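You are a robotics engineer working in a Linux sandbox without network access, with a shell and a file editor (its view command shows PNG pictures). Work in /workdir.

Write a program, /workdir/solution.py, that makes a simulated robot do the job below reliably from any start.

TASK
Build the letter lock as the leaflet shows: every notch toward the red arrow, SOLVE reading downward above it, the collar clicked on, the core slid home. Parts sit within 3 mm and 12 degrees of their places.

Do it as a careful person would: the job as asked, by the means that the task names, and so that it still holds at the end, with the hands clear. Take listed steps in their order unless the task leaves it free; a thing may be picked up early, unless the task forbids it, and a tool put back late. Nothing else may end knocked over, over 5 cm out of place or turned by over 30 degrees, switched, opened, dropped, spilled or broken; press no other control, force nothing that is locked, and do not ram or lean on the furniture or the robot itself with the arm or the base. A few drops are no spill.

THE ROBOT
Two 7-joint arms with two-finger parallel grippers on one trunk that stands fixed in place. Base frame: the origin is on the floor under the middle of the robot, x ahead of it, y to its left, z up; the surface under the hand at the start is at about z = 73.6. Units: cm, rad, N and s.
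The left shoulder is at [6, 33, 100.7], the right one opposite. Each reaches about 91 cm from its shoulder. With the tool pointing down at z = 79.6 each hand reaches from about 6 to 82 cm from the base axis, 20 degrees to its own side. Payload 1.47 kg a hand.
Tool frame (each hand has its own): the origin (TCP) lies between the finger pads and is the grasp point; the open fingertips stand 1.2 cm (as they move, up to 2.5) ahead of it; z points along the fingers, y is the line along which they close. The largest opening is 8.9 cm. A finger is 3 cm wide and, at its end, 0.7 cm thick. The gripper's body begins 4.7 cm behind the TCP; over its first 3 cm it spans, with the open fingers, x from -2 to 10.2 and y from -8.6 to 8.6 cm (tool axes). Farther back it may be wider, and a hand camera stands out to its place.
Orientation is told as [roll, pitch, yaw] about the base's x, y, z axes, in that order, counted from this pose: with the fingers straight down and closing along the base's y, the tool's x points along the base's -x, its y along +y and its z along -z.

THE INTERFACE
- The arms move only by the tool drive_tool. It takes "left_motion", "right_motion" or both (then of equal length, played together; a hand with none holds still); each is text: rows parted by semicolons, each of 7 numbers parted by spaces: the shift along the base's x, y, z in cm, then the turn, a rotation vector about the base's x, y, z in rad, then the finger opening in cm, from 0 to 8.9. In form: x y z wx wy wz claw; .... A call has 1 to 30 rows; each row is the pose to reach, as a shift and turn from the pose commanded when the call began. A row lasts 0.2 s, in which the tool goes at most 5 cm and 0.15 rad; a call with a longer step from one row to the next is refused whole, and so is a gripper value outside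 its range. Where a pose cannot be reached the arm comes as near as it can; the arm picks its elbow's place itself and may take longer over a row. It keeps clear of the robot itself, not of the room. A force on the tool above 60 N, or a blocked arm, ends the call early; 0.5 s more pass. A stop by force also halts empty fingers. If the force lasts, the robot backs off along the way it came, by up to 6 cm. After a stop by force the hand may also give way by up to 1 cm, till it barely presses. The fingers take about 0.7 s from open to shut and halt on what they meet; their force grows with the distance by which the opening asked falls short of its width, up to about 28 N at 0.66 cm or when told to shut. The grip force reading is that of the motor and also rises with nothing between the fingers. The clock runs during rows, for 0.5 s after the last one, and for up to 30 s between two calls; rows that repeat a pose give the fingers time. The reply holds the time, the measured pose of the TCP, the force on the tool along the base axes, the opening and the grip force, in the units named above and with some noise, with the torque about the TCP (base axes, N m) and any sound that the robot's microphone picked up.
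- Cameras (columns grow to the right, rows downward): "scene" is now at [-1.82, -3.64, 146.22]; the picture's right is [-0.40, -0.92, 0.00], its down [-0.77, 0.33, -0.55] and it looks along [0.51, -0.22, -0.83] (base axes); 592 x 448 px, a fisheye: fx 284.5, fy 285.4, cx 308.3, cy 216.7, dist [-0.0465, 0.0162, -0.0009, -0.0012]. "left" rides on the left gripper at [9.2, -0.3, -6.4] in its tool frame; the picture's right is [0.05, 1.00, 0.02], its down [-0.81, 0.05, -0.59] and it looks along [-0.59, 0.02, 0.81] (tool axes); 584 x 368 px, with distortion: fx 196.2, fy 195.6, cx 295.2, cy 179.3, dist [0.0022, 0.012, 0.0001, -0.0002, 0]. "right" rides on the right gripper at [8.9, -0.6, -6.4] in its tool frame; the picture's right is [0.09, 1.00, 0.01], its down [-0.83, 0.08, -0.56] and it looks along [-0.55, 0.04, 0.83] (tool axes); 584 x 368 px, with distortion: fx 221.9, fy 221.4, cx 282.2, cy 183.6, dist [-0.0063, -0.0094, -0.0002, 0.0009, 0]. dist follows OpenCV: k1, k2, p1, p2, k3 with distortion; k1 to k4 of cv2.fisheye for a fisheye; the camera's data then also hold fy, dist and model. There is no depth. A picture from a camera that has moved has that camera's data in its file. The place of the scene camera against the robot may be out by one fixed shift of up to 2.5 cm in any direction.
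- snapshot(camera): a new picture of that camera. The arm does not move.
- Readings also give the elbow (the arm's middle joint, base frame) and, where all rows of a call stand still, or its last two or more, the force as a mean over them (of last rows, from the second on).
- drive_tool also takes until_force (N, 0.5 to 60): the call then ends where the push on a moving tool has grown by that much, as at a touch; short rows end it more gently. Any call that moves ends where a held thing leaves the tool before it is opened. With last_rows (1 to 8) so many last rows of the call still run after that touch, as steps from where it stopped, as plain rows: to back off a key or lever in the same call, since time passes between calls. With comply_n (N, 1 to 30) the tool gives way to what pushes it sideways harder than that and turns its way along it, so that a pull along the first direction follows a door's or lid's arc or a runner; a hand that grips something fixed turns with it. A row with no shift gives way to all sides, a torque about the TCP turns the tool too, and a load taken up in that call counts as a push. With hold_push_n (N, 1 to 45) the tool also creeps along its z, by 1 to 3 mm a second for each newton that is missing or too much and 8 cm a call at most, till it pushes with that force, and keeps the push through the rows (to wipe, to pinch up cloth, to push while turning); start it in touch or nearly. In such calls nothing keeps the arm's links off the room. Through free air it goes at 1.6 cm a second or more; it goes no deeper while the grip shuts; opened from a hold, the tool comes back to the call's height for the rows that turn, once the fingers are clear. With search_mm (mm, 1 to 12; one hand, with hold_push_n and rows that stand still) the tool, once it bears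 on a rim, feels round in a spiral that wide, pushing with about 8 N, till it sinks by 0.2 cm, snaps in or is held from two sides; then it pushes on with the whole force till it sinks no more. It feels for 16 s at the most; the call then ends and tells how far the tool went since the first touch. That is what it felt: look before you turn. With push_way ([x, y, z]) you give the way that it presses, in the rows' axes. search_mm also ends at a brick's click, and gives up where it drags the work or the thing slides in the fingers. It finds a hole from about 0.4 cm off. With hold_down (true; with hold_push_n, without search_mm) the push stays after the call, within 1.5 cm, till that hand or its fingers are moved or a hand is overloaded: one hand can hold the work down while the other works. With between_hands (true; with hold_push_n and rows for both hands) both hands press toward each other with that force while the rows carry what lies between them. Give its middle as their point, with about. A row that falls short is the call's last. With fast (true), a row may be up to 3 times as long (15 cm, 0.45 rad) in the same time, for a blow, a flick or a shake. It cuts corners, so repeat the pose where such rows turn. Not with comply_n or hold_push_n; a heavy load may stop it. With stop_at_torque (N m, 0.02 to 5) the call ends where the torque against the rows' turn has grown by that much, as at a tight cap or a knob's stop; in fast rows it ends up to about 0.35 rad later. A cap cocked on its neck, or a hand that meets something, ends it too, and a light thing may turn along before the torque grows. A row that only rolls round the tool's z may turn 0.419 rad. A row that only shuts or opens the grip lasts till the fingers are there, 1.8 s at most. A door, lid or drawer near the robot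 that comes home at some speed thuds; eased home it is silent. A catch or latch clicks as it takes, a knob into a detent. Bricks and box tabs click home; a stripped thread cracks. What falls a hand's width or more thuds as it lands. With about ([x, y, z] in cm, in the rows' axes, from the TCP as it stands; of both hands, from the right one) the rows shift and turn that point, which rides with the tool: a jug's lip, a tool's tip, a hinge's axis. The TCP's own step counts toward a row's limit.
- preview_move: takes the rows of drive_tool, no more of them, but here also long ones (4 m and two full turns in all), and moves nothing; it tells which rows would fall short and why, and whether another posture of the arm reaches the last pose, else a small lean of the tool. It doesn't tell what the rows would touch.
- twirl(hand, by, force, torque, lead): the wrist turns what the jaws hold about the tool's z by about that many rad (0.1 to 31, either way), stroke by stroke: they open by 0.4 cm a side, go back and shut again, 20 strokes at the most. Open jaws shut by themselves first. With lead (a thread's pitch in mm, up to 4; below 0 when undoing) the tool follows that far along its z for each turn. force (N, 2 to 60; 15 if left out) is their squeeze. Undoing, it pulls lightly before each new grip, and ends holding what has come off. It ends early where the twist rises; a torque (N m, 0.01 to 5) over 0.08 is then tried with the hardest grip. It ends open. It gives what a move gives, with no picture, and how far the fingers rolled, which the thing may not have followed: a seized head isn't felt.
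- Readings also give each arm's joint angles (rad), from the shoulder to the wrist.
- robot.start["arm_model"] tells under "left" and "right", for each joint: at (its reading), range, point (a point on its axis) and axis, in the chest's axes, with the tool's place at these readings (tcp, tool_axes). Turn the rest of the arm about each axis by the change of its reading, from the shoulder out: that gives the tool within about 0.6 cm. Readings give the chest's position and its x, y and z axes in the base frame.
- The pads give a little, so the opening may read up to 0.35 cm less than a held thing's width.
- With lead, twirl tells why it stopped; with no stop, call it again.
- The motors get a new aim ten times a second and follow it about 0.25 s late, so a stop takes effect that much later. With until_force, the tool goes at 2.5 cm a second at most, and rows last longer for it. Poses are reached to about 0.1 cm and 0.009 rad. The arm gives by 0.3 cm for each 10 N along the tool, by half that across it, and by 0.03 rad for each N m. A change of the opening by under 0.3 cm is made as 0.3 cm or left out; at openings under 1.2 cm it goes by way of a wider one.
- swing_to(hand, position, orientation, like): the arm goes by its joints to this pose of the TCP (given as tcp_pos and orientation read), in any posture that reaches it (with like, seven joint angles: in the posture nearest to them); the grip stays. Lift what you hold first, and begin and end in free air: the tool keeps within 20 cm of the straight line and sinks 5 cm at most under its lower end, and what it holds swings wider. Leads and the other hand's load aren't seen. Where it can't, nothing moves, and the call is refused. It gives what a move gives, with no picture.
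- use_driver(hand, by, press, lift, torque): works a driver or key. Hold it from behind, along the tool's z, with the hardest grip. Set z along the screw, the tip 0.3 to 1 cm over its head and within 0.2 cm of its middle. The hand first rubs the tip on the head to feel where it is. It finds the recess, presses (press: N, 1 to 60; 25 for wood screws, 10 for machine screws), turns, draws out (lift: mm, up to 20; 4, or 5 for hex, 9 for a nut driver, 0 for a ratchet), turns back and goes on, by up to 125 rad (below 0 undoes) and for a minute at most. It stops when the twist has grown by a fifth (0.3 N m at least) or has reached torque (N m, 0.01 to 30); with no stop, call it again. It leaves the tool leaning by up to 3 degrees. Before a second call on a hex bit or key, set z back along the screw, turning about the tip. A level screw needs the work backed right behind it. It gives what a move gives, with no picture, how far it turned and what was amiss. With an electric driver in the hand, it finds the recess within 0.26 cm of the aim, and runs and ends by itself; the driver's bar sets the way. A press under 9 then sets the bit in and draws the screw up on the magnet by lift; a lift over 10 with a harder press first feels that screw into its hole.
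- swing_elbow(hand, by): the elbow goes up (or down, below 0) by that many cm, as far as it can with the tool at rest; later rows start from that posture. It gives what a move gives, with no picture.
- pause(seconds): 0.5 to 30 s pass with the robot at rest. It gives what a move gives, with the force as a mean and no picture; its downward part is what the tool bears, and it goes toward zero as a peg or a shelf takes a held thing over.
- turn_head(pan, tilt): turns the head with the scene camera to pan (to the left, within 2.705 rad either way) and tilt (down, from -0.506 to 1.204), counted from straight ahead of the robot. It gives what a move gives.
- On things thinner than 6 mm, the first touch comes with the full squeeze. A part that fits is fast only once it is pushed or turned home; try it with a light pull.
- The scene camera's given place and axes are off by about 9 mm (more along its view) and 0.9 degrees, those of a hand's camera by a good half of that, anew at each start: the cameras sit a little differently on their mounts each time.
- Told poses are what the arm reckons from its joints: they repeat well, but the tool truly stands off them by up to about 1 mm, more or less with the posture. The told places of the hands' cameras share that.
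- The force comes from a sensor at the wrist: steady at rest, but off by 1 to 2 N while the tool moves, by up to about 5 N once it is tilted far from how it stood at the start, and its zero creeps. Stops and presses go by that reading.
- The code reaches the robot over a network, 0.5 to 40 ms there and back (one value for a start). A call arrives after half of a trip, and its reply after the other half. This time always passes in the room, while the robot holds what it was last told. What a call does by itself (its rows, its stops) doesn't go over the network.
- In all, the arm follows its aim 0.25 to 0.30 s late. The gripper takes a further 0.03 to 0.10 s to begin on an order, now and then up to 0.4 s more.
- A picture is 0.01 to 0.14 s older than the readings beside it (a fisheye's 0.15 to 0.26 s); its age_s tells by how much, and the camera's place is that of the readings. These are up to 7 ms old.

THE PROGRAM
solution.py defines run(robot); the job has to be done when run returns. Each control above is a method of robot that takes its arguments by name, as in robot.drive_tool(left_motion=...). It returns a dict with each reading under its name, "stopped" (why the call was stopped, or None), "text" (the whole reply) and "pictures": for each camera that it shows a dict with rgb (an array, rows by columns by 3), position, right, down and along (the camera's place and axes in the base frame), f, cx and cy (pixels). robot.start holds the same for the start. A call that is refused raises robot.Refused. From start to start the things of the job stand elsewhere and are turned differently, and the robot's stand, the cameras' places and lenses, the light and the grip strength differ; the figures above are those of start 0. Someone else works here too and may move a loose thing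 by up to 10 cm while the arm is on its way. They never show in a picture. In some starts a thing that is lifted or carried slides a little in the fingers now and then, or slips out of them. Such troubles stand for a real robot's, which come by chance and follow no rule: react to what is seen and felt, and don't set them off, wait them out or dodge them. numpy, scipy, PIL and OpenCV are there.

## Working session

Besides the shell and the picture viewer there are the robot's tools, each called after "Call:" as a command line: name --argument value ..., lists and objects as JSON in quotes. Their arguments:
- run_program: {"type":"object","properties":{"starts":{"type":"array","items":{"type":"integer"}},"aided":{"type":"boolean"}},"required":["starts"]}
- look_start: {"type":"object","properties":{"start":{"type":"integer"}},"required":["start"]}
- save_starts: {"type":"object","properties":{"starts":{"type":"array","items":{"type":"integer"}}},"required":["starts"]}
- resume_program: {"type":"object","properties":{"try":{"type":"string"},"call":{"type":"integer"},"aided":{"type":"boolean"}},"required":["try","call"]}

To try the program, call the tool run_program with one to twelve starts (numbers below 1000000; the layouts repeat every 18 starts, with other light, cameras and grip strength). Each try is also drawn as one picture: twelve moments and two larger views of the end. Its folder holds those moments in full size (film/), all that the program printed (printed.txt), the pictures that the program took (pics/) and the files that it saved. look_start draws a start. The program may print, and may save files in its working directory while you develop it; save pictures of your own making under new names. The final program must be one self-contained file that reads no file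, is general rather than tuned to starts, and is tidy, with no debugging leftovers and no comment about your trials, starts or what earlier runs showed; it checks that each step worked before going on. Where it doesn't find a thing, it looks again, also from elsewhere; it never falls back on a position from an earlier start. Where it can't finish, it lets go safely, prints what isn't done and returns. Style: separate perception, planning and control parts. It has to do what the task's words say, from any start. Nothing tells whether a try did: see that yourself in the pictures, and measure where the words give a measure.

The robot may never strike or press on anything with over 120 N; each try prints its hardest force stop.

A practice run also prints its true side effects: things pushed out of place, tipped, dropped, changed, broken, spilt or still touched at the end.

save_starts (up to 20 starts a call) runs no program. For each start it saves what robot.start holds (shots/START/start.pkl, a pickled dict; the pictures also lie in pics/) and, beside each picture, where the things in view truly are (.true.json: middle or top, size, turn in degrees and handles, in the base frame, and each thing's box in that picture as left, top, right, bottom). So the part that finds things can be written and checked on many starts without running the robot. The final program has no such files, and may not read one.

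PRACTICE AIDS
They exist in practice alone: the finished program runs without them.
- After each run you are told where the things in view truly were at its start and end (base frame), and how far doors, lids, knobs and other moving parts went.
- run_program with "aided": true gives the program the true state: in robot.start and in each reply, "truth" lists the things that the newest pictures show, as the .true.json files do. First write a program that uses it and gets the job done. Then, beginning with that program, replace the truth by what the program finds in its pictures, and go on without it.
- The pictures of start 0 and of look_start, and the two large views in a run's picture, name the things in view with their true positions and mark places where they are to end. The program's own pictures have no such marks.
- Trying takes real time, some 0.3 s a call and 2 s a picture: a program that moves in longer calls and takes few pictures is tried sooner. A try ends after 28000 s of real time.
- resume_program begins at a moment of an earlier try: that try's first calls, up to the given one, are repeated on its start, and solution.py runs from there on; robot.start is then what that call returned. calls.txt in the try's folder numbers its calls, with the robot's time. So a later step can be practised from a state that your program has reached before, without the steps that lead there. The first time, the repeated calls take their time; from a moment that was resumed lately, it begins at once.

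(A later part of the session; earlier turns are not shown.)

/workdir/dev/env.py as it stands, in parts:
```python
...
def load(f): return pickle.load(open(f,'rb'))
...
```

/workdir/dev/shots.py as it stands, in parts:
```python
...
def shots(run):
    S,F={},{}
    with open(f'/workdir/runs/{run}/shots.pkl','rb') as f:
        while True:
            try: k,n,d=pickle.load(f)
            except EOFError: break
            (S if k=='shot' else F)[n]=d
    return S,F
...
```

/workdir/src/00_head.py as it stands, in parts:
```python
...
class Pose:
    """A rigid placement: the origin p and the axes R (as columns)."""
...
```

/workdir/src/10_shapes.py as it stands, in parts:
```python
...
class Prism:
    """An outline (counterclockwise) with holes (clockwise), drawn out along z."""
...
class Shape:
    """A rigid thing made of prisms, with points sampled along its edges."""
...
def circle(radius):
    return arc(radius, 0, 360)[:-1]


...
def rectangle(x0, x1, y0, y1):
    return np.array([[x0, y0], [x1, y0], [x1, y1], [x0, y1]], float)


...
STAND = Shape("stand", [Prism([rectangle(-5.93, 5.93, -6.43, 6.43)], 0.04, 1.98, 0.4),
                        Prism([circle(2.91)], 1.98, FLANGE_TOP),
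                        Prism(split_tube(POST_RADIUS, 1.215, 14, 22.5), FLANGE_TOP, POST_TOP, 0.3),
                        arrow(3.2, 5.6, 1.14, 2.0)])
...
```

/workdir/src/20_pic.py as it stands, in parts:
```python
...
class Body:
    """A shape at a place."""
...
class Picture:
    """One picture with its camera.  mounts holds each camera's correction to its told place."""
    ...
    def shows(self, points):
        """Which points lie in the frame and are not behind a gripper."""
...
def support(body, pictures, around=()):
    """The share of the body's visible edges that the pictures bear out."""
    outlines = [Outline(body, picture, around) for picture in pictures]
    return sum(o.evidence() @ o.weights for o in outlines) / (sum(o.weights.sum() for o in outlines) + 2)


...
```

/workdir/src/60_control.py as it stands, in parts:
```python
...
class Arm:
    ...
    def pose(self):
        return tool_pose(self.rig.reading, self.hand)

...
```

```bash
cd /workdir && cat src/60_control.py src/70_job.py dev/hooks.py dev/build.py dev/shots.py dev/env.py
```

```text
# ======================================================================================
# Control
# ======================================================================================

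class Rig:
    """The robot, its latest readings and its cameras."""

    def __init__(self, robot):
        self.robot, self.reading = robot, dict(robot.start)
        self.mounts = {camera: Pose() for camera in (*HANDS, "scene")}
        self.arms = {hand: Arm(self, hand) for hand in HANDS}

    def call(self, control, **arguments):
        try:
            reply = getattr(self.robot, control)(**arguments)
        except self.robot.Refused as refusal:
            raise Trouble(f"{control} was refused: {refusal}") from None
        self.reading.update(reply)
        record(self, control, arguments, reply)  # dev
        return reply

    def settle(self):
        self.call("pause", seconds=0.5)

    def look(self, camera):
        self.settle()
        self.call("snapshot", camera=camera)
        return Picture(self.reading, camera, self.mounts)


class Arm:
    """One arm.  aim is the pose last commanded, which the measured pose follows closely."""

    def __init__(self, rig, hand):
        self.rig, self.hand = rig, hand
        self.chain = Kinematics(rig.reading, hand)
        self.aim, self.opening = self.pose, WIDE_OPEN

    @property
    def pose(self):
        return tool_pose(self.rig.reading, self.hand)

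    @property
    def joints(self):
        return np.array(self.rig.reading[f"{self.hand}_joint angles"])

    @property
    def gap(self):
        return self.rig.reading[f"{self.hand}_finger_gap"]

    @property
    def force(self):
        return np.array(self.rig.reading[f"{self.hand}_wrist_force"])

    def drive(self, path, **options):
        """Plays the poses as rows and returns the last reply."""
        for first in range(0, len(path), 20):
            start, poses = self.aim, path[first:first + 20]
            rows = [[*(pose.p - start.p), *Rotation.from_matrix(pose.R @ start.R.T).as_rotvec(), self.opening]
                    for pose in poses]
            motion = "; ".join(" ".join(f"{value:.4f}" for value in row) for row in rows)
            reply = self.rig.call("drive_tool", **{f"{self.hand}_motion": motion}, **options)
            self.aim = poses[-1]
            if reply["stopped"]:
                way = unit(poses[-1].p - start.p)
                self.aim = self.aim.shifted(way * (way @ (self.pose.p - self.aim.p)))
                if self.aim.distance_to(self.pose) > 0.3 or self.aim.angle_to(self.pose) > 0.02:
                    self.aim = self.pose
                break
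        return reply

    def move(self, goal, step=3.0, limit=None):
        """Goes straight to the goal through free air; limit is the force that ends the move."""
        reply = self.drive(stroke(self.aim, goal, step), **({"until_force": limit} if limit else {}))
        self.check_arrival(goal, reply)

    def swing(self, goal, joints):
        yaw, lean, roll = tool_angles(goal.R).tolist()
        reply = self.rig.call("swing_to", hand=self.hand, position=goal.p.tolist(),
                              orientation=[roll, -lean, yaw], like=joints.tolist())
        self.aim = goal
        self.check_arrival(goal, reply)

    def check_arrival(self, goal, reply):
        if self.pose.distance_to(goal) > 0.6 or self.pose.angle_to(goal) > 0.05:
            self.aim = self.pose
            raise Trouble(f"the {self.hand} hand did not arrive ({reply['stopped'] or 'out of reach'})")

    def travel(self, route):
        for goal, joints in route:
            if joints is not None:
                self.swing(goal, joints)
            elif self.aim.distance_to(goal) + self.aim.angle_to(goal) > 0.01:
                self.move(goal)

    def ease(self, goal):
        """Goes to the goal and works off what the joints' friction leaves over."""
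        self.move(goal.shifted(self.aim.p - self.pose.p), step=1.0)
        for _ in range(4):
            miss = goal.p - self.pose.p
            if np.linalg.norm(miss * [1, 1, 0.3]) < 0.025:
                break
            self.drive([self.aim.shifted(0.8 * miss)] * 3)

    def press_down(self, depth, force, step=0.2):
        """Goes down until the force is met; tells whether it was."""
        return bool(self.drive(stroke(self.aim, self.aim.raised(-depth), step), until_force=force)["stopped"])

    def set_opening(self, opening):
        self.opening = float(np.clip(opening, 0, WIDE_OPEN))
        return self.drive([self.aim] * 3)


# ======================================================================================
# The job
# ======================================================================================

class Job:
    def __init__(self, robot):
        self.rig = Rig(robot)
        self.arms = self.rig.arms
        self.bench = self.planner = None

    def survey(self, twist=0.0):
        for hand, arm in self.arms.items():
            arm.swing(rest_pose(hand), arm.chain.posture(rest_pose(hand)))
        board = find_board([self.rig.look("scene")], ROUGH_LEVEL)
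        pictures = []
        for hand, arm in self.arms.items():
            for leg in survey_legs(arm.chain, hand, board, twist):
                arm.swing(*leg)
                pictures.append(self.rig.look(hand))
            rest = rest_pose(hand, board)
            arm.swing(rest, arm.chain.posture(rest))
            pictures.append(self.rig.look(hand))
        bench = find_bench(pictures, ROUGH_LEVEL)
        loose = find_loose(pictures, bench)
        level = [part for part in loose if part.pose.tilt < 0.05 and abs(part.pose.p[2] - bench.board.pose.p[2]) < 0.3]
        flat = [part.at(Pose([*part.pose.p[:2], bench.board.pose.p[2]], about_z(part.pose.yaw))) for part in level]
        bench.board, bench.stand, *flat = calibrate([bench.board, bench.stand, *flat], pictures, (1.5, 0.8))
        bench.loose = flat + [replace(part, scale=bench.scale) for part in loose if part not in level]
        self.bench, self.planner = bench, Planner(self.arms, bench)
        note("survey", len(bench.loose), bench.stand.pose.p, bench.scale)  # dev

    def go(self, arm, goal, load=None):
        arm.travel(self.planner.route(arm.hand, goal, load))

    def park(self, arm):
        rest = rest_pose(arm.hand, self.bench.board)
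        if arm.aim.distance_to(rest) > 1:
            self.go(arm, rest)

    def inspect(self, arm, part):
        """Measures a loose part anew from where the hand is."""
        pictures, around = [self.rig.look(arm.hand)], self.bench.hiding(part.shape)
        seen = fit(part, pictures, loose_play(part), around)
        if part.shape is RING:
            read, clarity = read_ring(seen, pictures, around)
            seen = read if clarity > 0.1 else seen
            note(" clarity", clarity)  # dev
        else:
            seen = fit(orient(seen, pictures, around), pictures, loose_play(part), around)
        note(" seen", (part.pose.inverse() @ seen.pose).twist, support(seen, pictures, around))  # dev
        show(pictures[0], [seen], around)  # dev
        if support(seen, pictures, around) < SEEN:
            raise Trouble(f"the {part.shape.name} is no longer where it was")
        part.pose = seen.pose

    def fetch(self, step):
        for _ in range(4):
            pick = self.planner.direct_pick(self.bench.lying(step.shape), step)
            if not pick:
                raise Trouble(f"no {step.shape.name} can be reached")
            arm, part, planned = self.arms[pick.hand], pick.part, pick.part.pose
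            note(step.name, pick.hand, part.pose.p, "tilt", part.pose.tilt, "grip", tool_angles(pick.held_by.R)[:2])  # dev
            self.park(self.arms[HANDS[pick.hand == HANDS[0]]])
            arm.set_opening(part.width + SPREAD)
            self.go(arm, hover_pose(part, pick.held_by))
            self.inspect(arm, part)
            if part.pose.angle_to(planned) < 0.15 and part.pose.distance_to(planned) < 0.5:
                break
        else:
            raise Trouble(f"the {step.shape.name} looks different each time")
        grasp, hover = part.pose @ pick.held_by, hover_pose(part, pick.held_by)
        arm.move(grasp.shifted(0.5 * (hover.p - grasp.p)))
        arm.move(grasp, step=0.4, limit=5)
        arm.set_opening(part.width - 0.7)
        note(" gap", arm.gap - part.width, "force", arm.force, "off", arm.pose.p - grasp.p)  # dev
        self.bench.loose.remove(part)
        held = part.at(arm.pose.inverse() @ part.pose)
        arm.move(grasp.raised(HOVER), step=1.0)
        return arm, held

    def see_held(self, arm, held, picture):
        seen = fit(held.at(arm.pose @ held.pose), [picture], play(0.25, 0.2, 0.04, 0.06))
        note(" held", (held.pose.inverse() @ arm.pose.inverse() @ seen.pose).twist, support(seen, [picture]))  # dev
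        return held.at(arm.pose.inverse() @ seen.pose)

    def see_stand(self, picture, around):
        bench = self.bench
        around = [*around, *bench.lock[1:]]
        seen = fit(bench.stand, [picture], play(0.3, 0.15, 0.002, 0.03), around)
        note(" stand", seen.pose.p - bench.stand.pose.p, (bench.stand.pose.inverse() @ seen.pose).twist[3:], support(seen, [picture], around))  # dev
        top = seen.top
        bench.stand = seen.at(Pose(top - seen.height * UP, about_z(seen.pose.yaw)))

    def mount(self, arm, held, step):
        bench = self.bench

        def tool_at(level):
            return step.pose(bench.stand, level) @ held.pose.inverse()

        def place():
            return bench.stand.inward((arm.pose @ held.pose).p)

        self.go(arm, tool_at(ABOVE_POST), held)
        for level in (POST_TOP + 0.5, POST_TOP + 0.3):
            picture = self.rig.look(arm.hand)
            held = self.see_held(arm, held, picture)
            self.see_stand(picture, [held.at(arm.pose @ held.pose)])
            show(picture, [held.at(arm.pose @ held.pose), *bench.lock])  # dev
            arm.ease(tool_at(level))
            note(" eased", place())  # dev
        blocked = arm.press_down(1.2, 4)
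        note(" thread blocked", blocked, place(), arm.force)  # dev
        if blocked:
            picture = self.rig.look(arm.hand)  # dev
            held = self.see_held(arm, held, picture)  # dev
            self.see_stand(picture, [held.at(arm.pose @ held.pose)])  # dev
            show(picture, [held.at(arm.pose @ held.pose), *bench.lock])  # dev
            note(" at", place())  # dev
            reply = arm.drive([arm.aim] * 3, hold_push_n=8, search_mm=3, push_way=[0, 0, -1])
            arm.aim = arm.pose
            note(" search", place(), reply["text"][:400])  # dev
        level = release_level(held, held.pose.inverse(), step.level)
        if place()[2] > level + 1.8:
            blocked = arm.press_down((place()[2] - level - 1.6) * bench.scale, 5, 0.5)
            note(" slide blocked", blocked, place(), arm.force)  # dev
        if step.shape is RING:
            picture = self.rig.look(arm.hand)
            show(picture, [held.at(arm.pose @ held.pose), *bench.lock])  # dev
            tumbler = bench.lock[-1]
            arm.ease(tumbler.pose.spun(step.spin).raised(1.5) @ held.pose.inverse())
        blocked = arm.press_down((place()[2] - level + 0.4 * (level == step.level)) * bench.scale, 4)
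        note(" seat blocked", blocked, place(), "level", level, step.level, arm.force)  # dev
        if step.shape is COLLAR:
            arm.press_down(3, 45)
            note(" pressed", place(), arm.force, self.rig.reading["text"][:300])  # dev
        arm.set_opening(held.width + 1.0)
        arm.move(tool_at(POST_TOP + 1.5 if step.shape is not CORE else step.level + 4), step=2.0)
        picture = self.rig.look(arm.hand)
        part = held.at(step.pose(bench.stand, step.level))
        self.see_stand(picture, [part])
        part = fit(held.at(step.pose(bench.stand, step.level)), [picture], play(0.08, 0.1, 0.01, 0.1), bench.lock)
        note(" placed", (step.pose(bench.stand, step.level).inverse() @ part.pose).twist, support(part, [picture], bench.lock))  # dev
        show(picture, [part, *bench.lock])  # dev
        bench.mounted.append(part.at(bench.stand.pose.inverse() @ part.pose))

    def build(self):
        if not restore(self):  # dev
            self.survey()
        for step in leaflet_steps()[len(self.bench.mounted):]:
            checkpoint(self)  # dev
            arm, held = self.fetch(step)
            self.mount(arm, held, step)
        for arm in self.arms.values():
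            self.park(arm)


def run(robot):
    Job(robot).build()


# ---- development hooks
import pickle, time, base64, zlib
np.set_printoptions(precision=3, suppress=True, linewidth=200)
DEV = {"calls": 0, "shown": 0, "t0": time.time()}
def note(*a):
    print(f"[{DEV['calls']}]", *(f"{x:.3f}" if isinstance(x, (float, np.floating)) else x for x in a))
def record(rig, control, arguments, reply):
    DEV["calls"] += 1
    with open("replies.txt", "a") as f:
        f.write(f"[{DEV['calls']}] {control} { {k: v for k, v in arguments.items() if 'motion' not in k} } t={time.time()-DEV['t0']:.0f} :: " + " | ".join(reply["text"].splitlines()) + "\n")
    for key in reply:
        if "sound" in key or "hear" in key: note("SOUND", reply[key])
    if control == "snapshot":
        r = {k: v for k, v in rig.reading.items() if k not in ("truth", "text", "arm_model")}
        r["pictures"] = {c: {**d, "rgb": cv2.imencode(".jpg", np.asarray(d["rgb"]), [1, 97, cv2.IMWRITE_JPEG_SAMPLING_FACTOR, cv2.IMWRITE_JPEG_SAMPLING_FACTOR_444])[1]} for c, d in r["pictures"].items()}
        r["mounts"] = {k: m.twist for k, m in rig.mounts.items()}
        DEV["last"] = DEV["calls"]
        with open("shots.pkl", "ab") as f: pickle.dump(("shot", DEV["calls"], r), f)
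def pack(b): return (b.shape.name, b.pose.twist.tolist(), float(b.scale))
def unpack(t): return Body({s.name: s for s in (STAND, BOARD, SPACER, TUMBLER, RING, COLLAR, CORE)}[t[0]], Pose().nudged(np.array(t[1])), t[2])
def show(picture, bodies, around=()):
    with open("shots.pkl", "ab") as f: pickle.dump(("fit", DEV["last"], ([pack(b) for b in bodies], [pack(b) for b in around])), f)
def checkpoint(job):
    b = job.bench
    state = dict(board=pack(b.board), stand=pack(b.stand), leaflet=b.leaflet.twist.tolist(), box=b.box.twist.tolist(), loose=[pack(x) for x in b.loose], mounted=[pack(x) for x in b.mounted],
                 mounts={k: m.twist.tolist() for k, m in job.rig.mounts.items()}, arms={h: (a.aim.twist.tolist(), float(a.opening)) for h, a in job.arms.items()})
    with open("states.txt", "a") as f: f.write(repr((len(b.mounted), DEV["calls"], state)) + "\n")
    if len(b.mounted) >= STOP_AT: raise SystemExit
def restore(job):
    if not STATE: return False
    s = STATE
    job.bench = Bench(unpack(s["board"]), unpack(s["stand"]), Pose().nudged(np.array(s["leaflet"])), Pose().nudged(np.array(s["box"])), [unpack(x) for x in s["loose"]], [unpack(x) for x in s["mounted"]])
    job.planner = Planner(job.arms, job.bench)
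    for k, t in s["mounts"].items(): job.rig.mounts[k] = Pose().nudged(np.array(t))
    for h, (t, o) in s["arms"].items(): job.arms[h].aim, job.arms[h].opening = Pose().nudged(np.array(t)), o
    DEV["calls"] = CALL0
    return True
_run = run
def run(robot):
    try: _run(robot)
    except SystemExit: pass
    print("real time %.0f s, cpu %.0f s" % (time.time() - DEV["t0"], time.process_time()))
"""build.py final | dev [stop_at] | resume RUN STEP [stop_at]"""
import sys,glob,re,ast
src=''.join(open(f).read() for f in sorted(glob.glob('/workdir/src/*.py')))
mode=sys.argv[1]
if mode=='final':
    out=''.join(l for l in src.splitlines(True) if not l.rstrip().endswith('# dev'))
else:
    state,call=None,0; rest=sys.argv[2:]
    if mode=='resume':
        for l in open(f'/workdir/runs/{rest[0]}/states.txt'):
            n,c,s=ast.literal_eval(l)
            if n==int(rest[1]): state,call=s,c; break
        print('resume',rest[0],'call',call); rest=rest[2:]
    out=src+open('/workdir/dev/hooks.py').read()+f'STOP_AT={int(rest[0]) if rest else 99}\nCALL0={call}\nSTATE={state!r}\n'
compile(out,'solution.py','exec'); open('/workdir/solution.py','w').write(out)
exec(open('/workdir/dev/env.py').read())
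SHP={s.name:s for s in (STAND,BOARD,SPACER,TUMBLER,RING,COLLAR,CORE)}
def unpack(t): return Body(SHP[t[0]],Pose().nudged(np.array(t[1])),t[2])
def shots(run):
    S,F={},{}
    with open(f'/workdir/runs/{run}/shots.pkl','rb') as f:
        while True:
            try: k,n,d=pickle.load(f)
            except EOFError: break
            (S if k=='shot' else F)[n]=d
    return S,F
def picture(r):
    r=dict(r); r['pictures']={c:{**d,'rgb':cv2.imdecode(d['rgb'],1)} for c,d in r['pictures'].items()}
    return Picture(r,list(r['pictures'])[0],{k:Pose().nudged(t) for k,t in r['mounts'].items()})
if __name__=='__main__' and sys.argv[0].endswith('shots.py'):
    S,F=shots(sys.argv[1]); ims=[]; size=int(os.environ.get('SZ',450))
    for a in sys.argv[2:]:
        n=int(a.rstrip('fwn')); n=max(k for k in S if k<=n); p=picture(S[n]); B,A=([unpack(t) for t in x] for x in F.get(n,([],[])))
        if 'f' in a or not B: im=draw(p,[] if 'n' in a else B,size/368,around=A)
        else: im=draw(p,[] if 'n' in a else B,crop=replace(B[0],scale=B[0].scale*(2 if 'w' in a else 1.1)),around=A,size=size)
        cv2.putText(im,str(n),(4,20),0,0.7,(255,255,255),2); ims.append(im)
    mont(ims,'/tmp/a.png',min(len(ims),1800//max(i.shape[1] for i in ims)))
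import glob,pickle,time,json,sys,os
sys.path.insert(0,'/workdir/dev')
from mont import mont
for f in sorted(glob.glob('/workdir/src/*.py')): exec(compile(open(f).read(),f,'exec'))
np.set_printoptions(precision=3,suppress=True,linewidth=170)
def load(f): return pickle.load(open(f,'rb'))
def truth(s):
    T={}
    for c in ['scene','left','right']:
        for t in json.load(open(f'/workdir/shots/{s%18}/pics/000_{c}.true.json'))['things']: T[(t['name'],tuple(t['centre']))]=t
    N={'lock stand':'stand','spacer ring':'spacer','brass tumbler':'tumbler','letter ring':'ring'}
    return [{**t,'name':N[t['name']]} for t in T.values()]
def draw(pic,bodies,zoom=2,crop=None,around=(),size=None):
    im=pic.rgb[:,:,::-1].astype(np.uint8); o=np.zeros(2)
    if crop is not None:
        px=pic.project(crop.outward(crop.shape.points)); c=(px.max(0)+px.min(0))/2; r=np.ptp(px,axis=0).max()*0.62
        zoom=size/(2*r); o=c-r
        im=cv2.warpAffine(im,np.array([[zoom,0,-o[0]*zoom],[0,zoom,-o[1]*zoom]]),(size,size),flags=cv2.INTER_CUBIC)
    else: im=cv2.warpAffine(im,np.array([[zoom,0,0],[0,zoom,0.]]),(int(im.shape[1]*zoom),int(im.shape[0]*zoom)),flags=cv2.INTER_CUBIC)
    for b in bodies:
        ol=Outline(b,pic,[a for a in list(around)+list(bodies) if a is not b])
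        for p,e in zip((ol.pixels-o)*zoom,ol.evidence()):
            x,y=int(round(p[0])),int(round(p[1]))
            if 0<=x<im.shape[1]-1 and 0<=y<im.shape[0]-1: im[y:y+(2 if zoom>3 else 1),x:x+(2 if zoom>3 else 1)]=(255,255,0) if e>0.3 else (255,0,255)
    return np.ascontiguousarray(im if pic.camera=='scene' else im[::-1,::-1])
```

```bash
cd /workdir && cat runs/011_start0/printed.txt | cut -c1-220 | head -60; ls runs/011_start0 runs/011_start0/film; tail -5 runs/011_start0/calls.txt | cut -c1-200
```

```text
[46] survey 17 [ 43.162 -21.516  75.112] 0.964
[46] spacer 1 right [36.908 12.433 74.698] tilt 0.413 grip [ 3.142 -0.   ]
[51]  seen [0.073 0.116 0.143 0.004 0.006 0.023] 0.648
[54]  gap -0.011 force [-0.3 -1.2  2.4] off [ 0.057 -0.     0.046]
[59]  held [-0.008 -0.016 -0.058 -0.008 -0.004 -0.001] 0.577
[59]  stand [ 0.026  0.005 -0.019] [ 0.001  0.    -0.001] 0.547
[61]  eased [ 0.017 -0.025 15.123]
[63]  held [ 0.009 -0.018  0.044 -0.001  0.002  0.   ] 0.561
[63]  stand [0.008 0.061 0.123] [ 0.     0.001 -0.001] 0.546
[68]  eased [-0.049 -0.041 14.927]
[69]  thread blocked False [-0.067  0.003 13.692] [-0.2 -0.2  0. ]
[70]  slide blocked False [-0.029 -0.038  9.199] [-0.4 -0.2  0. ]
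[71]  seat blocked False [-0.035 -0.055  7.611] level 7.600 2.800 [-0.3 -0.2  0. ]
[75]  stand [-0.028 -0.01  -0.007] [ 0.001 -0.     0.   ] 0.599
[75]  placed [-0.099  0.024  0.172  0.001  0.003  0.063] 0.476
[75] tumbler 1 right [39.513 -0.226 75.112] tilt 0.000 grip [1.047 0.54 ]
[81]  seen [-0.178 -0.113  0.012 -0.001 -0.002 -0.004] 0.625
[84]  gap -0.964 force [-0.7  0.3  0.6] off [-0.01   0.301  0.515]
[90]  held [ 0.512 -0.104 -0.143 -0.044 -0.048 -0.015] 0.149
[90]  stand [ 0.002 -0.075 -0.11 ] [ 0.     0.    -0.002] 0.567
[91]  eased [ 0.025 -0.013 15.18 ]
[93]  held [ 0.18  -0.003  0.1    0.04  -0.037 -0.079] 0.147
[93]  stand [0.028 0.003 0.049] [-0.    -0.001 -0.001] 0.502
[98]  eased [-0.032 -0.054 14.945]
[99]  thread blocked False [-0.03   0.051 13.71 ] [ 0.1 -0.1 -0.2]
[100]  slide blocked True [ 0.047 -0.139 13.323] [1.2 0.6 1.3]
[101]  seat blocked True [ 0.047 -0.162 13.303] level 3.590 3.590 [1.7 0.6 0.4]
[105]  stand [-0.003 -0.017  0.005] [0.    0.001 0.008] 0.536
[105]  placed [ 0.025  0.036  0.038 -0.002  0.001 -0.078] 0.198
[105] ring E right [ 39.235 -44.401  75.112] tilt 0.000 grip [-2.094  0.54 ]
[111]  clarity 0.790
[111]  seen [ 0.058  0.086 -0.009 -0.     0.001 -3.14 ] 0.693
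[111] ring E right [ 39.428 -53.395  75.112] tilt 0.000 grip [-2.094  0.54 ]
[117]  clarity 0.476
[117]  seen [ 0.02   0.102  0.018 -0.001  0.    -0.005] 0.632
[120]  gap -0.713 force [2.9 2.8 8.1] off [0.4   0.154 0.435]
Traceback (most recent call last):
  File "solution.py", line 1551, in run
    try: _run(robot)
         ~~~~^^^^^^^
  File "solution.py", line 1509, in run
    Job(robot).build()
    ~~~~~~~~~~~~~~~~^^
  File "solution.py", line 1502, in build
    arm, held = self.fetch(step)
                ~~~~~~~~~~^^^^^^
  File "solution.py", line 1429, in fetch
    arm.move(grasp.raised(HOVER), step=1.0)
    ~~~~~~~~^^^^^^^^^^^^^^^^^^^^^^^^^^^^^^^
  File "solution.py", line 1313, in move
    self.check_arrival(goal, reply)
    ~~~~~~~~~~~~~~~~~~^^^^^^^^^^^^^
  File "solution.py", line 1325, in check_arrival
    raise Trouble(f"the {self.hand} hand did not arrive ({reply['stopped'] or 'out of reach'})")
<run_path>.Trouble: the right hand did not arrive (stopped in row 3 (right hand): the held thing left the tool; the commanded pose is now the measured one)
runs/011_start0:
calls.txt
film
film.png
pics
printed.txt
replies.txt
shots.pkl
solution.py
states.txt

runs/011_start0/film:
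00_0s.png
01_11s.png
02_24s.png
03_40s.png
04_51s.png
05_67s.png
06_96s.png
07_106s.png
08_120s.png
09_134s.png
10_159s.png
11_177s.png
117 171.1 s snapshot
118 172.0 s drive_tool
119 173.7 s drive_tool
120 176.0 s drive_tool
121 177.0 s drive_tool
```

View /tmp/a.png

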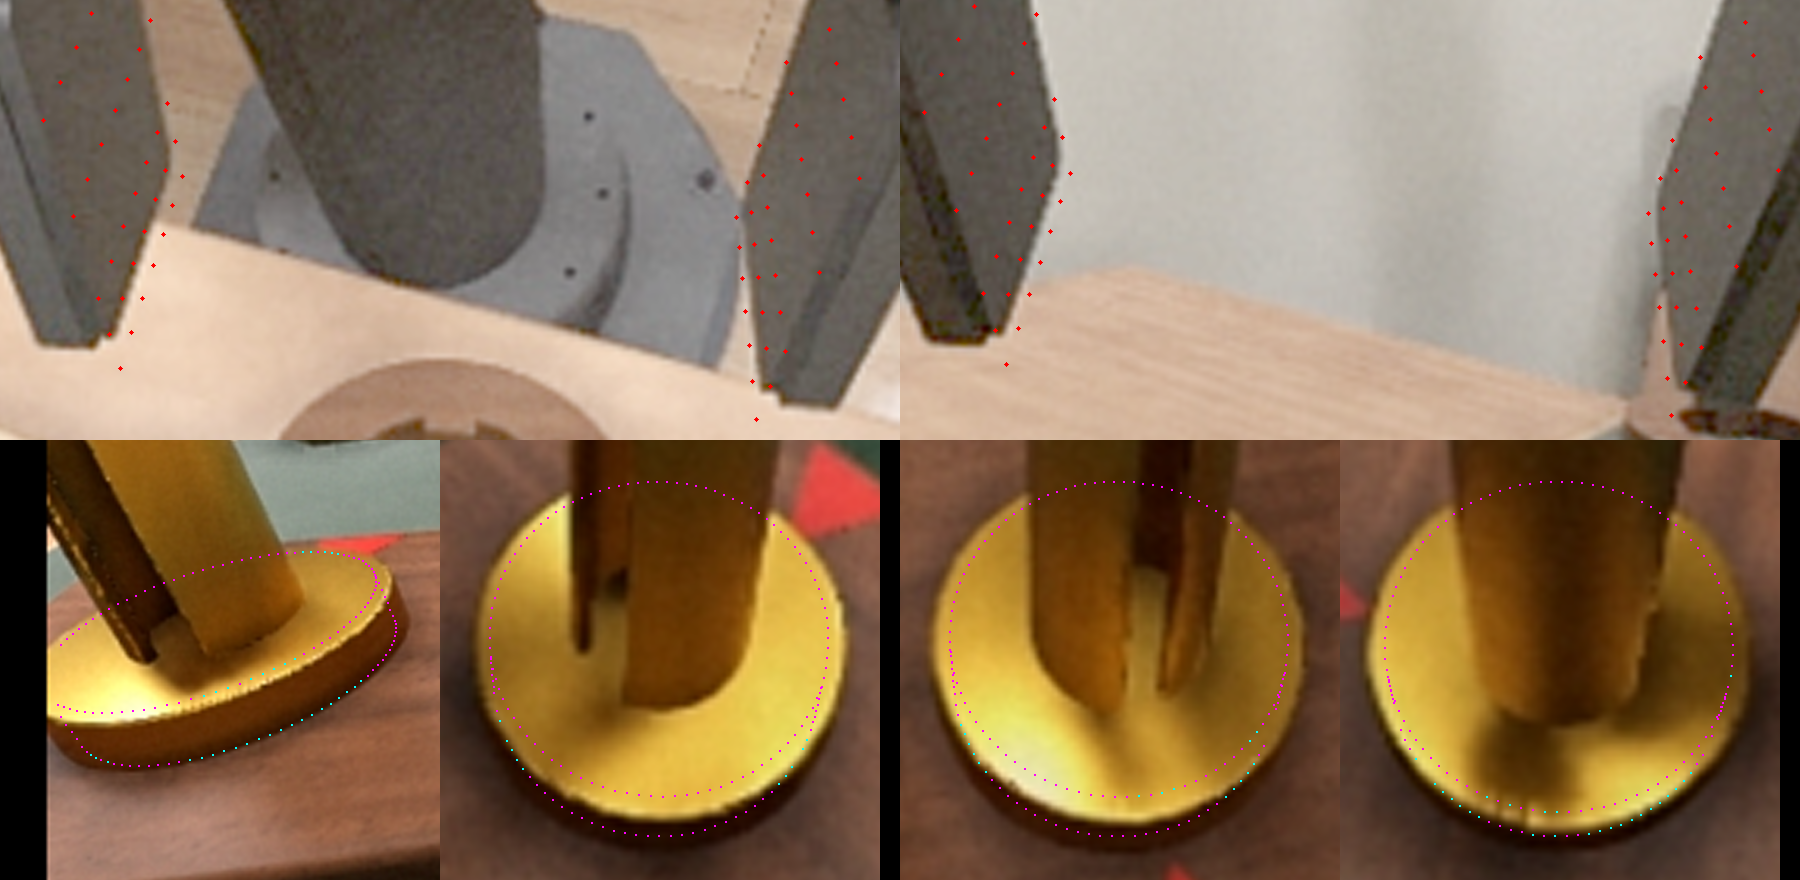

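```bash
cd /workdir && SZ=600 python3 dev/shots.py 011_start0 75 75n 105n && cat dev/measure.py | head -50 && cat dev/shapes_par.py
```

```text
exec(open('dev/env.py').read()); exec(open('dev/shapes_par.py').read())
for n in PAR:
    for k in PAR[n]: PAR[n][k]+=0.0013
S={n:make(n) for n in PAR}
M={'right':Pose().nudged(np.array([0.165,0.1185,-0.016,-0.0016,-0.0042,0.0022]))}
log=load('runs/008_start0/log.pkl'); pics=[Picture(r,'right',M) for r in log]
sc=0.968
def B(k,x,y,a): return Body(S[k],Pose([x,y,75.],about_z(np.radians(a))),sc)
bodies=[B('stand',43.2,-21.5,80),B('core',59.05,-25.6,72),B('collar',56.9,-16.7,110),B('spacer',54.7,-1.6,84),B('tumbler',39.5,-.2,-82),B('ring',46.7,-46.1,-174),B('ring',52.5,-38.6,-163),B('ring',39.2,-44.4,72),B('ring',37,-37.5,47),B('spacer',45.8,13.5,36),B('tumbler',54,12.4,72)]
def near(b,p): return np.linalg.norm(b.top-p.pose.p)<(24 if b.shape.name in('stand','core') else 20)
for i,b in enumerate(bodies):
    ps=[p for p in pics if near(b,p)][:8]
    if ps and i!=1: bodies[i]=fit(b,ps,play(.5,0.0,0,0.3))
keys=[(n,k) for n in PAR for k in PAR[n]]
nb,npic=len(bodies),len(pics); told=[p.told for p in pics]; jit=np.zeros((npic,6))
sig=np.r_[[.5]*3,[.01]*3,np.tile([.5,.5,0,0,0,.2],nb),np.tile([.05]*3+[.0015]*3,npic),[5 if k in('a0','a1','na','ka') else .2 for n,k in keys],.5]
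for it,reach in enumerate([2.5,2,2,1.5,1.5,1,1,.7,.7]):
    D={}
    for n,k in keys:
        q=make(n,**{k:PAR[n][k]+1e-5}).points
        D[n,k]=(q-S[n].points)/1e-5 if q.shape==S[n].points.shape else 0*S[n].points
    H=np.eye(len(sig)); g=np.zeros(len(sig)); o0=6+6*nb; g[o0:o0+6*npic]=-jit.ravel()/sig[o0:o0+6*npic]; res=[]
    for j,p in enumerate(pics):
        for i,b in enumerate(bodies):
            if not near(b,p): continue
            o=Outline(b,p,[a for a in bodies[:2] if a is not b])
            if len(o.model)<20: continue
            gap,w=o.match(reach); rb,rc,_=o.rates_for(b,p.pose); J=np.zeros((len(gap),len(sig)))
            J[:,:6]=rc; J[:,6+6*i:12+6*i]=rb[:,:6]; J[:,o0+6*j:o0+6*j+6]=rc; J[:,-1]=rb[:,2]
            for m,(n,k) in enumerate(keys):
                if n==b.shape.name: J[:,o0+6*npic+m]=(D[n,k][o.shown]*rb[:,:3]).sum(1)*sc
            J*=sig; W=J.T*w/(1+(gap/(.7*reach))**2)**2; H+=W@J; g+=W@gap; res.append(gap[w>.2])
    x=np.linalg.solve(H,g)*sig
    M['right']=M['right'].nudged(x[:6]); jit+=x[o0:o0+6*npic].reshape(-1,6)
    for j,p in enumerate(pics): p.told=told[j].nudged(jit[j])
    for m,(n,k) in enumerate(keys): PAR[n][k]+=x[o0+6*npic+m]
    S={n:make(n) for n in PAR}
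    bodies=[Body(S[b.shape.name],b.pose.nudged(x[6+6*i:12+6*i]).raised(x[-1]),sc) for i,b in enumerate(bodies)]
    print(it,np.median(np.abs(np.concatenate(res))).round(3),end=' ')
print('\nmount',M['right'].p,Rotation.from_matrix(M['right'].R).as_rotvec(),'jit',jit.std(0)*[1,1,1,1000,1000,1000])
for n in PAR: print(n,{k:round(float(v),3) for k,v in PAR[n].items()})
for b in bodies[:6]: print(b.shape.name,b.pose.p,np.degrees(b.pose.yaw).round(1))
ims=[]
for j,(r,p) in enumerate(zip(log,pics)):
    b=[b for b in bodies if b.shape.name==r['name']][0]; ims.append(draw(p,[b],crop=b,size=450))
mont([ims[i] for i in (0,4,6,9,10,11,13,15,19,23,27,34)],'pics/a.png',4)
pickle.dump(([(b.shape.name,b.pose.p,b.pose.R) for b in bodies],[(p.pose.p,p.pose.R) for p in pics]),open('dev/meas.pkl','wb'))
PAR=dict(
 stand=dict(bx=6.,by=6.5,bh=1.8,fr=2.75,fh=2.7,ro=1.5,ri=1.25,top=14.75,a0=15.,a1=24.,at=3.2,af=5.6,aw=1.15),
 spacer=dict(r=2.7,t=0.8,h=1.55,nr=1.95,na=15.,kr=1.3,ka=17.),
 collar=dict(r=2.7,t=1.2,h=1.55,nr=1.95,na=15.,kr=1.3,ka=17.,at=2.6,af=2.05,aw=0.3),
 tumbler=dict(a=4.6,t=1.2,h=1.55,nr=1.95,na=15.),
 ring=dict(a=5.7,t=1.17,i=4.7),
 core=dict(r=1.15,l=11.4,hr=1.6,top=13.05,pr=1.8,pw=0.22,p0=0.3,ph=0.45,pp=2.0,at=1.1,af=-0.4,aw=0.7))
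def bore(h,nr,na,kr=None,ka=None):
    p=[arc(nr,-na,na)]+([arc(h,na,360-na)] if kr is None else [arc(h,na,180-ka),arc(kr,180-ka,180+ka),arc(h,180+ka,360-na)])
    return np.vstack(p)[::-1]
def make(name,**o):
    from types import SimpleNamespace as NS
    p=NS(**{**PAR[name],**o})
    if name=='stand':
        half=np.vstack([arc(p.ro,p.a0,180-p.a1),arc(p.ri,180-p.a1,p.a0)])
        return Shape(name,[Prism([rectangle(-p.bx,p.bx,-p.by,p.by)],0,p.bh,0.4),Prism([circle(p.fr)],p.bh,p.fh),Prism([half,half[::-1]*[1,-1]],p.fh,p.top,0.3),arrow(p.at,p.af,p.aw,p.bh)])
    if name=='spacer': return Shape(name,[Prism([circle(p.r),bore(p.h,p.nr,p.na,p.kr,p.ka)],0,p.t)])
    if name=='collar': return Shape(name,[Prism([circle(p.r),bore(p.h,p.nr,p.na,p.kr,p.ka)],0,p.t),arrow(p.at,p.af,p.aw,p.t)])
    if name=='tumbler': return Shape(name,[Prism([hexagon(p.a),bore(p.h,p.nr,p.na)],0,p.t)],6)
    if name=='ring': return Shape(name,[Prism([hexagon(p.a),hexagon(p.i)[::-1]],0,p.t)],6)
    if name=='core': return Shape(name,[Prism([circle(p.r)],0,p.l,0.3),Prism([circle(p.hr)],p.l,p.top),arrow(p.at,p.af,p.aw,p.top)]+[Prism([rectangle(p.r-0.1,p.pr,-p.pw,p.pw)],p.p0+i*p.pp,p.p0+p.ph+i*p.pp) for i in range(5)])
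```

View /tmp/a.png

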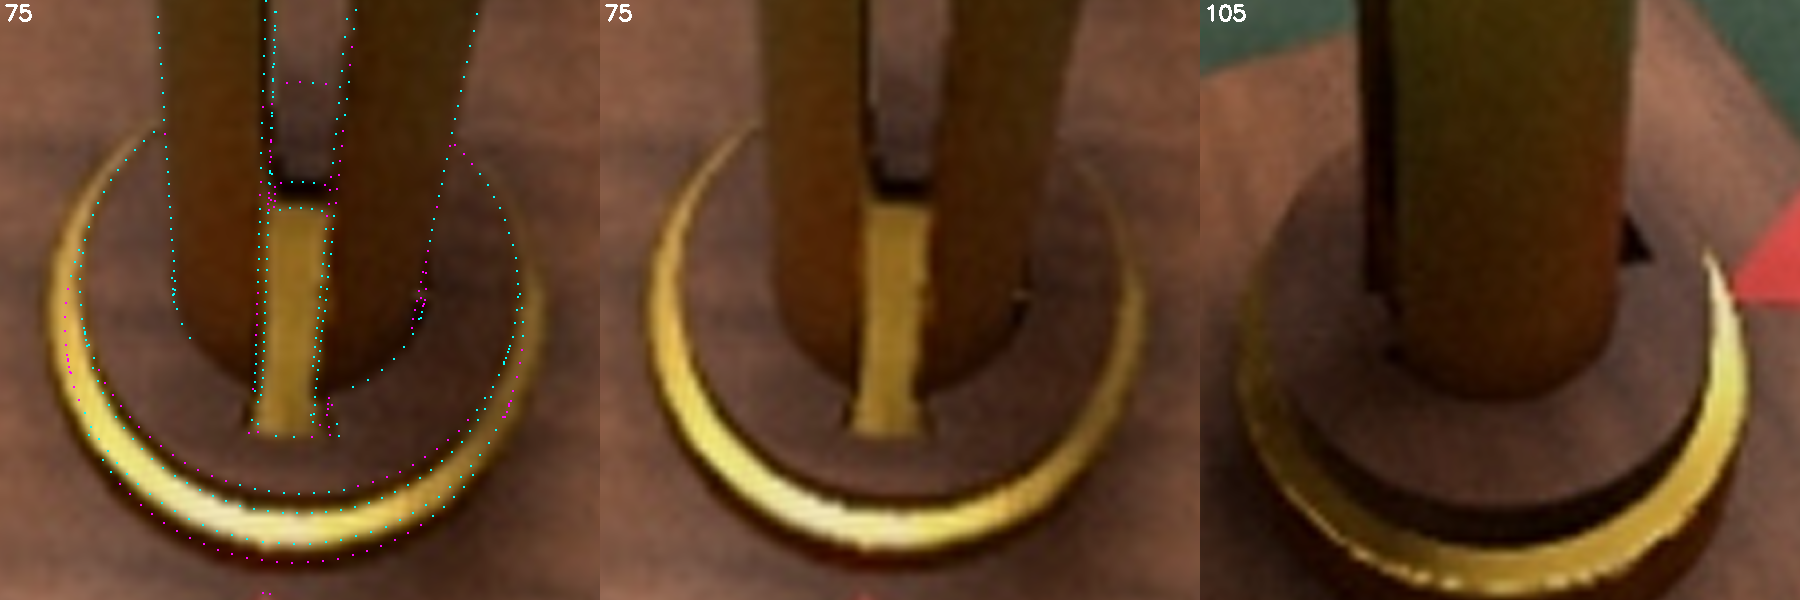

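```bash
cd /workdir && cat > /tmp/g.py <<'E'
exec(open('dev/shots.py').read())
bs,ps=load('dev/meas.pkl')
log=load('runs/008_start0/log.pkl'); M={'right':Pose()}
pics=[Picture(r,'right',M) for r in log]
for p,(a,b) in zip(pics,ps): p.told=Pose(a,b)
st=Body(STAND,Pose(bs[0][1],bs[0][2]),0.968); print(st.pose.p)
pics=[p for p in pics if np.linalg.norm(p.pose.p-st.pose.p)<30 and p.shows(st.pose.p+[0,0,3])]
print(len(pics))
post=Body(Shape('p',STAND.prisms[2:3]),st.pose,0.968)
R=np.arange(2.6,3.5,0.05); Z=np.arange(1.6,4.0,0.1)
print('     ',' '.join('%4.2f'%r for r in R))
for z in Z:
    print('%.2f '%z,' '.join('%4.0f'%(100*support(Body(Shape('c',[Prism([circle(r)],z,z)]),st.pose,0.968),pics,[post])) for r in R))
E
python3 /tmp/g.py
```

```text
[ 43.181 -21.492  75.014]
9
      2.60 2.65 2.70 2.75 2.80 2.85 2.90 2.95 3.00 3.05 3.10 3.15 3.20 3.25 3.30 3.35 3.40 3.45
1.60    10   11   13   14   13   14   18   21   20   17   15   13   11   12   12   13   13   14
1.70    11   12   12   13   12   13   16   21   22   20   17   15   13   12   13   14   15   15
1.80    13   14   15   15   13   11   13   20   24   24   20   17   14   14   15   15   16   16
1.90    10   12   15   18   19   15   12   14   22   26   24   19   16   14   14   16   18   18
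2.00    13   11   12   13   15   19   20   17   19   25   27   21   16   15   15   17   19   20
2.10    13   14   15   15   15   14   12   17   24   30   31   24   18   14   14   16   19   21
2.20    10   12   15   18   20   19   16   12   10   23   40   36   24   16   14   15   18   21
2.30     5    9   12   15   18   20   21   19   16   14   24   37   33   24   19   17   17   18
2.40     2    4    8   12   15   18   21   22   21   19   23   31   33   27   20   19   20   21
2.50     1    1    4    9   13   16   19   21   22   22   23   30   35   31   24   19   17   19
2.60     1    1    2    6   11   14   18   20   20   20   22   28   35   37   30   22   18   17
2.70     2    1    0    3    8   14   19   21   21   20   20   23   32   37   34   26   19   15
2.80     4    3    1    1    4   11   19   23   24   23   22   21   26   32   32   27   20   15
2.90     6    4    3    2    2    7   16   25   29   28   24   21   22   27   27   23   19   15
3.00     9   10    8    5    4    6   13   24   33   35   30   23   19   21   22   21   19   16
3.10     5    7    8   12   11    9   12   22   36   43   36   25   15   15   19   19   18   18
3.20     1    2    4    8    8   11   16   25   42   53   44   26   13   11   16   18   17   16
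3.30     1    1    2    3    5    8   10   23   47   65   55   30   12    7   11   14   14   14
3.40     2    2    3    4    5    5    9   24   42   56   57   35   18   10   10   13   15   14
3.50     2    3    5    7    9   11   15   23   34   43   41   37   24   13   13   16   17   15
3.60     3    4    6    7   10   14   19   23   28   31   33   34   27   20   14   12   15   18
3.70     3    3    5    8   12   17   21   23   24   26   27   29   27   22   14   13   15   15
3.80     2    3    6   10   14   18   20   20   20   21   22   24   25   23   17   13   12   16
3.90     4    5    8   13   15   16   17   17   16   17   19   21   22   21   19   14   11   15
```

```bash
cd /workdir && cat >> /tmp/g.py <<'E'
print('base')
R=np.arange(5.6,6.3,0.05); Z=np.r_[np.arange(-0.2,0.4,0.1),np.arange(1.6,2.6,0.1)]
print('     ',' '.join('%4.2f'%r for r in R))
full=Body(Shape('p',[Prism([rectangle(-5.5,5.5,-6,6)],0.3,1.7),*STAND.prisms[2:3]]),st.pose,0.968)
for z in Z:
    print('%5.2f'%z,' '.join('%4.0f'%(100*support(Body(Shape('c',[Prism([rectangle(-r,r,-r-.5,r+.5)],z,z)]),st.pose,0.968),pics,[full])) for r in R))
print('post')
R=np.arange(1.1,1.6,0.025); Z=np.arange(14.3,15.0,0.05)
print('     ',' '.join('%4.2f'%r for r in R))
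for z in Z:
    print('%5.2f'%z,' '.join('%4.0f'%(100*support(Body(Shape('c',[Prism([circle(r)],z,z)]),st.pose,0.968),pics)) for r in R))
E
python3 /tmp/g.py | tail -36
```

```text
3.90     4    5    8   13   15   16   17   17   16   17   19   21   22   21   19   14   11   15
base
      5.60 5.65 5.70 5.75 5.80 5.85 5.90 5.95 6.00 6.05 6.10 6.15 6.20 6.25 6.30
-0.20   32   25   26   25   25   31   37   32   24   24   29   33   30   24   20
-0.10   27   28   28   26   20   27   37   34   27   27   31   34   29   24   19
 0.00   25   22   28   29   20   22   33   36   31   30   33   32   29   23   18
 0.10   27   24   21   23   25   23   28   34   34   32   32   32   28   21   19
 0.20   29   26   22   21   22   23   30   32   34   35   31   31   26   22   20
 0.30   30   27   22   21   21   21   27   35   36   33   32   27   25   22   20
 0.40   31   30   22   21   21   19   23   32   39   36   28   26   23   21   20
 1.60   15   19   22   27   34   34   35   34   36   42   43   35   27   20   16
 1.70   13   17   24   33   40   41   40   40   39   43   42   32   22   17   13
 1.80   13   17   24   34   45   49   47   45   43   42   37   27   19   15   13
 1.90    9   15   24   36   47   56   58   53   45   37   32   25   19   16   15
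 2.00   10   12   25   42   52   61   64   59   47   35   28   23   17   13   12
 2.10   10   17   27   48   61   65   64   58   45   29   22   18   14   10   11
 2.20   13   21   38   52   61   62   56   47   38   25   20   18   15   11   10
 2.30   19   27   38   51   50   51   48   41   35   25   19   19   16   13   12
 2.40   20   28   37   43   44   41   39   37   32   25   19   19   18   14   13
 2.50   22   28   35   37   36   37   35   30   30   25   20   19   20   16   13
post
      1.10 1.12 1.15 1.17 1.20 1.22 1.25 1.27 1.30 1.32 1.35 1.37 1.40 1.42 1.45 1.47 1.50 1.52 1.55 1.57
14.30   14   12   11   10   10   11   13   14   14   13   14   14   14   14   14   16   18   19   19   17
14.35   14   14   13   13   12   12   12   14   16   17   19   20   20   20   19   19   20   21   20   18
14.40   14   12   12   13   15   15   15   16   18   21   25   27   28   27   24   22   22   21   20   18
14.45   17   15   13   13   14   17   18   20   22   26   31   35   36   34   29   24   21   19   18   17
14.50   20   21   20   18   17   18   21   25   28   31   34   36   38   36   31   25   21   19   18   18
14.55   18   23   27   28   29   30   31   32   31   29   27   27   28   31   32   31   28   25   23   20
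14.60   13   20   30   40   48   49   45   36   26   18   12   12   16   26   36   42   42   37   29   22
14.65   12   20   32   47   58   59   49   33   18    9    5    8   16   26   37   45   47   42   31   21
14.70   18   25   32   40   45   46   41   32   21   15   15   19   24   28   30   32   34   34   30   23
14.75   24   26   26   25   25   26   29   32   33   33   31   29   27   25   23   21   21   22   23   23
14.80   21   20   17   15   15   18   24   32   37   38   36   32   27   23   19   16   14   14   16   18
14.85   16   14   13   13   14   18   23   27   31   32   32   29   26   22   18   16   14   13   13   14
14.90   13   12   12   14   17   18   20   22   24   24   25   24   22   19   17   16   15   15   13   13
14.95   11   13   15   16   16   16   16   17   17   17   18   18   18   17   15   14   14   15   15   14
```

```bash
cd /workdir && python3 - <<'E'
import re
for l in open('runs/011_start0/replies.txt'):
    n=int(l[1:l.index(']')])
    if n in (52,53,54,55,82,83,84,85,118,119,120,121):
        parts=l.strip().split(' | ')
        print(' | '.join(p for p in parts if not p.startswith(('left','chest','head','right_joint','right_elbow')))[:600])
E
```

```text
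[52] drive_tool {} t=91 :: time_s: 90.0 | right_tcp_pos: [35.1, 12.96, 79.09] | right_orientation: [0.129, 0.386, -3.03] | right_wrist_force: [-0.1, 0.1, 0.0] | right_wrist_torque: [-0.02, -0.01, 0.0] | right_finger_gap: 6.48 | right_gripper_force: 0.0 | right joints allow a turn about the tool's z of: [2.443, -4.887]
[53] drive_tool {'until_force': 5} t=92 :: time_s: 91.8 | right_tcp_pos: [36.08, 12.78, 77.04] | right_orientation: [0.129, 0.386, -3.03] | right_wrist_force: [-0.3, -0.3, 0.1] | right_wrist_torque: [0.04, -0.03, 0.01] | right_finger_gap: 6.48 | right_gripper_force: 0.1 | right joints allow a turn about the tool's z of: [2.618, -4.887]
[54] drive_tool {} t=96 :: time_s: 93.9 | right_tcp_pos: [36.06, 12.78, 77.06] | right_orientation: [0.127, 0.386, -3.032] | right_wrist_force: [-0.3, -1.2, 2.4] | right_mean force: [-0.4, -0.83, 1.48] | right_wrist_torque: [0.04, -0.01, 0.02] | right_finger_gap: 5.19 | right_gripper_force: 26.8 | right joints allow a turn about the tool's z of: [2.618, -4.887]
[55] drive_tool {} t=98 :: time_s: 95.5 | right_tcp_pos: [36.01, 12.74, 81.49] | right_orientation: [0.127, 0.386, -3.032] | right_wrist_force: [0.1, 0.1, -0.3] | right_wrist_torque: [-0.02, 0.0, -0.01] | right_finger_gap: 5.19 | right_gripper_force: 27.4 | right joints allow a turn about the tool's z of: [2.443, -4.712]
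[82] drive_tool {} t=135 :: time_s: 128.8 | right_tcp_pos: [38.31, 0.32, 80.32] | right_orientation: [-0.002, -0.539, -0.377] | right_wrist_force: [0.1, -0.2, -0.2] | right_wrist_torque: [0.01, -0.01, 0.01] | right_finger_gap: 5.67 | right_gripper_force: 0.1 | right joints allow a turn about the tool's z of: [4.189, -2.094]
[83] drive_tool {'until_force': 5} t=137 :: time_s: 130.6 | right_tcp_pos: [38.28, 0.37, 78.03] | right_orientation: [-0.002, -0.539, -0.375] | right_wrist_force: [0.2, -0.3, 0.0] | right_wrist_torque: [0.03, 0.03, 0.01] | right_finger_gap: 5.67 | right_gripper_force: 0.2 | right joints allow a turn about the tool's z of: [5.236, -2.094]
[84] drive_tool {} t=142 :: time_s: 132.8 | right_tcp_pos: [38.24, 0.69, 78.56] | right_orientation: [0.005, -0.537, -0.377] | right_wrist_force: [-0.7, 0.3, 0.6] | right_mean force: [-2.14, 0.22, 6.06] | right_wrist_torque: [-0.06, -0.01, -0.02] | right_finger_gap: 3.45 | right_gripper_force: 2.4 | right joints allow a turn about the tool's z of: [5.236, -2.094] | stopped in row 3 (right hand): the held thing left the tool; the commanded pose is now the measured one
[85] drive_tool {} t=143 :: time_s: 134.2 | right_tcp_pos: [38.18, 0.31, 82.51] | right_orientation: [-0.002, -0.538, -0.382] | right_wrist_force: [0.2, -0.1, -0.2] | right_wrist_torque: [0.0, 0.02, -0.01] | right_finger_gap: 3.72 | right_gripper_force: 0.1 | right joints allow a turn about the tool's z of: [4.189, -1.92]
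[118] drive_tool {} t=179 :: time_s: 172.0 | right_tcp_pos: [40.54, -52.83, 80.16] | right_orientation: [0.0, -0.541, -2.73] | right_wrist_force: [0.3, 0.2, 0.0] | right_wrist_torque: [-0.04, 0.05, 0.0] | right_finger_gap: 6.72 | right_gripper_force: 0.2 | right joints allow a turn about the tool's z of: [3.665, -2.618]
[119] drive_tool {'until_force': 5} t=180 :: time_s: 173.7 | right_tcp_pos: [40.55, -52.87, 77.89] | right_orientation: [0.0, -0.541, -2.73] | right_wrist_force: [0.0, 0.0, 0.0] | right_wrist_torque: [-0.01, 0.0, -0.01] | right_finger_gap: 6.72 | right_gripper_force: 0.0 | right joints allow a turn about the tool's z of: [4.538, -2.793]
[120] drive_tool {} t=185 :: time_s: 176.0 | right_tcp_pos: [40.94, -52.72, 78.34] | right_orientation: [0.002, -0.537, -2.727] | right_wrist_force: [2.9, 2.8, 8.1] | right_mean force: [2.3, 2.23, 7.42] | right_wrist_torque: [0.04, -0.02, -0.01] | right_finger_gap: 4.77 | right_gripper_force: 8.9 | right joints allow a turn about the tool's z of: [4.538, -2.793]
[121] drive_tool {} t=187 :: time_s: 177.0 | right_tcp_pos: [40.57, -52.82, 80.43] | right_orientation: [-0.002, -0.541, -2.728] | right_wrist_force: [-0.2, 0.3, -0.1] | right_wrist_torque: [-0.06, -0.02, 0.01] | right_finger_gap: 4.83 | right_gripper_force: 0.0 | right joints allow a turn about the tool's z of: [3.665, -2.618] | stopped in row 3 (right hand): the held thing left the tool; the commanded pose is now the measured one
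```

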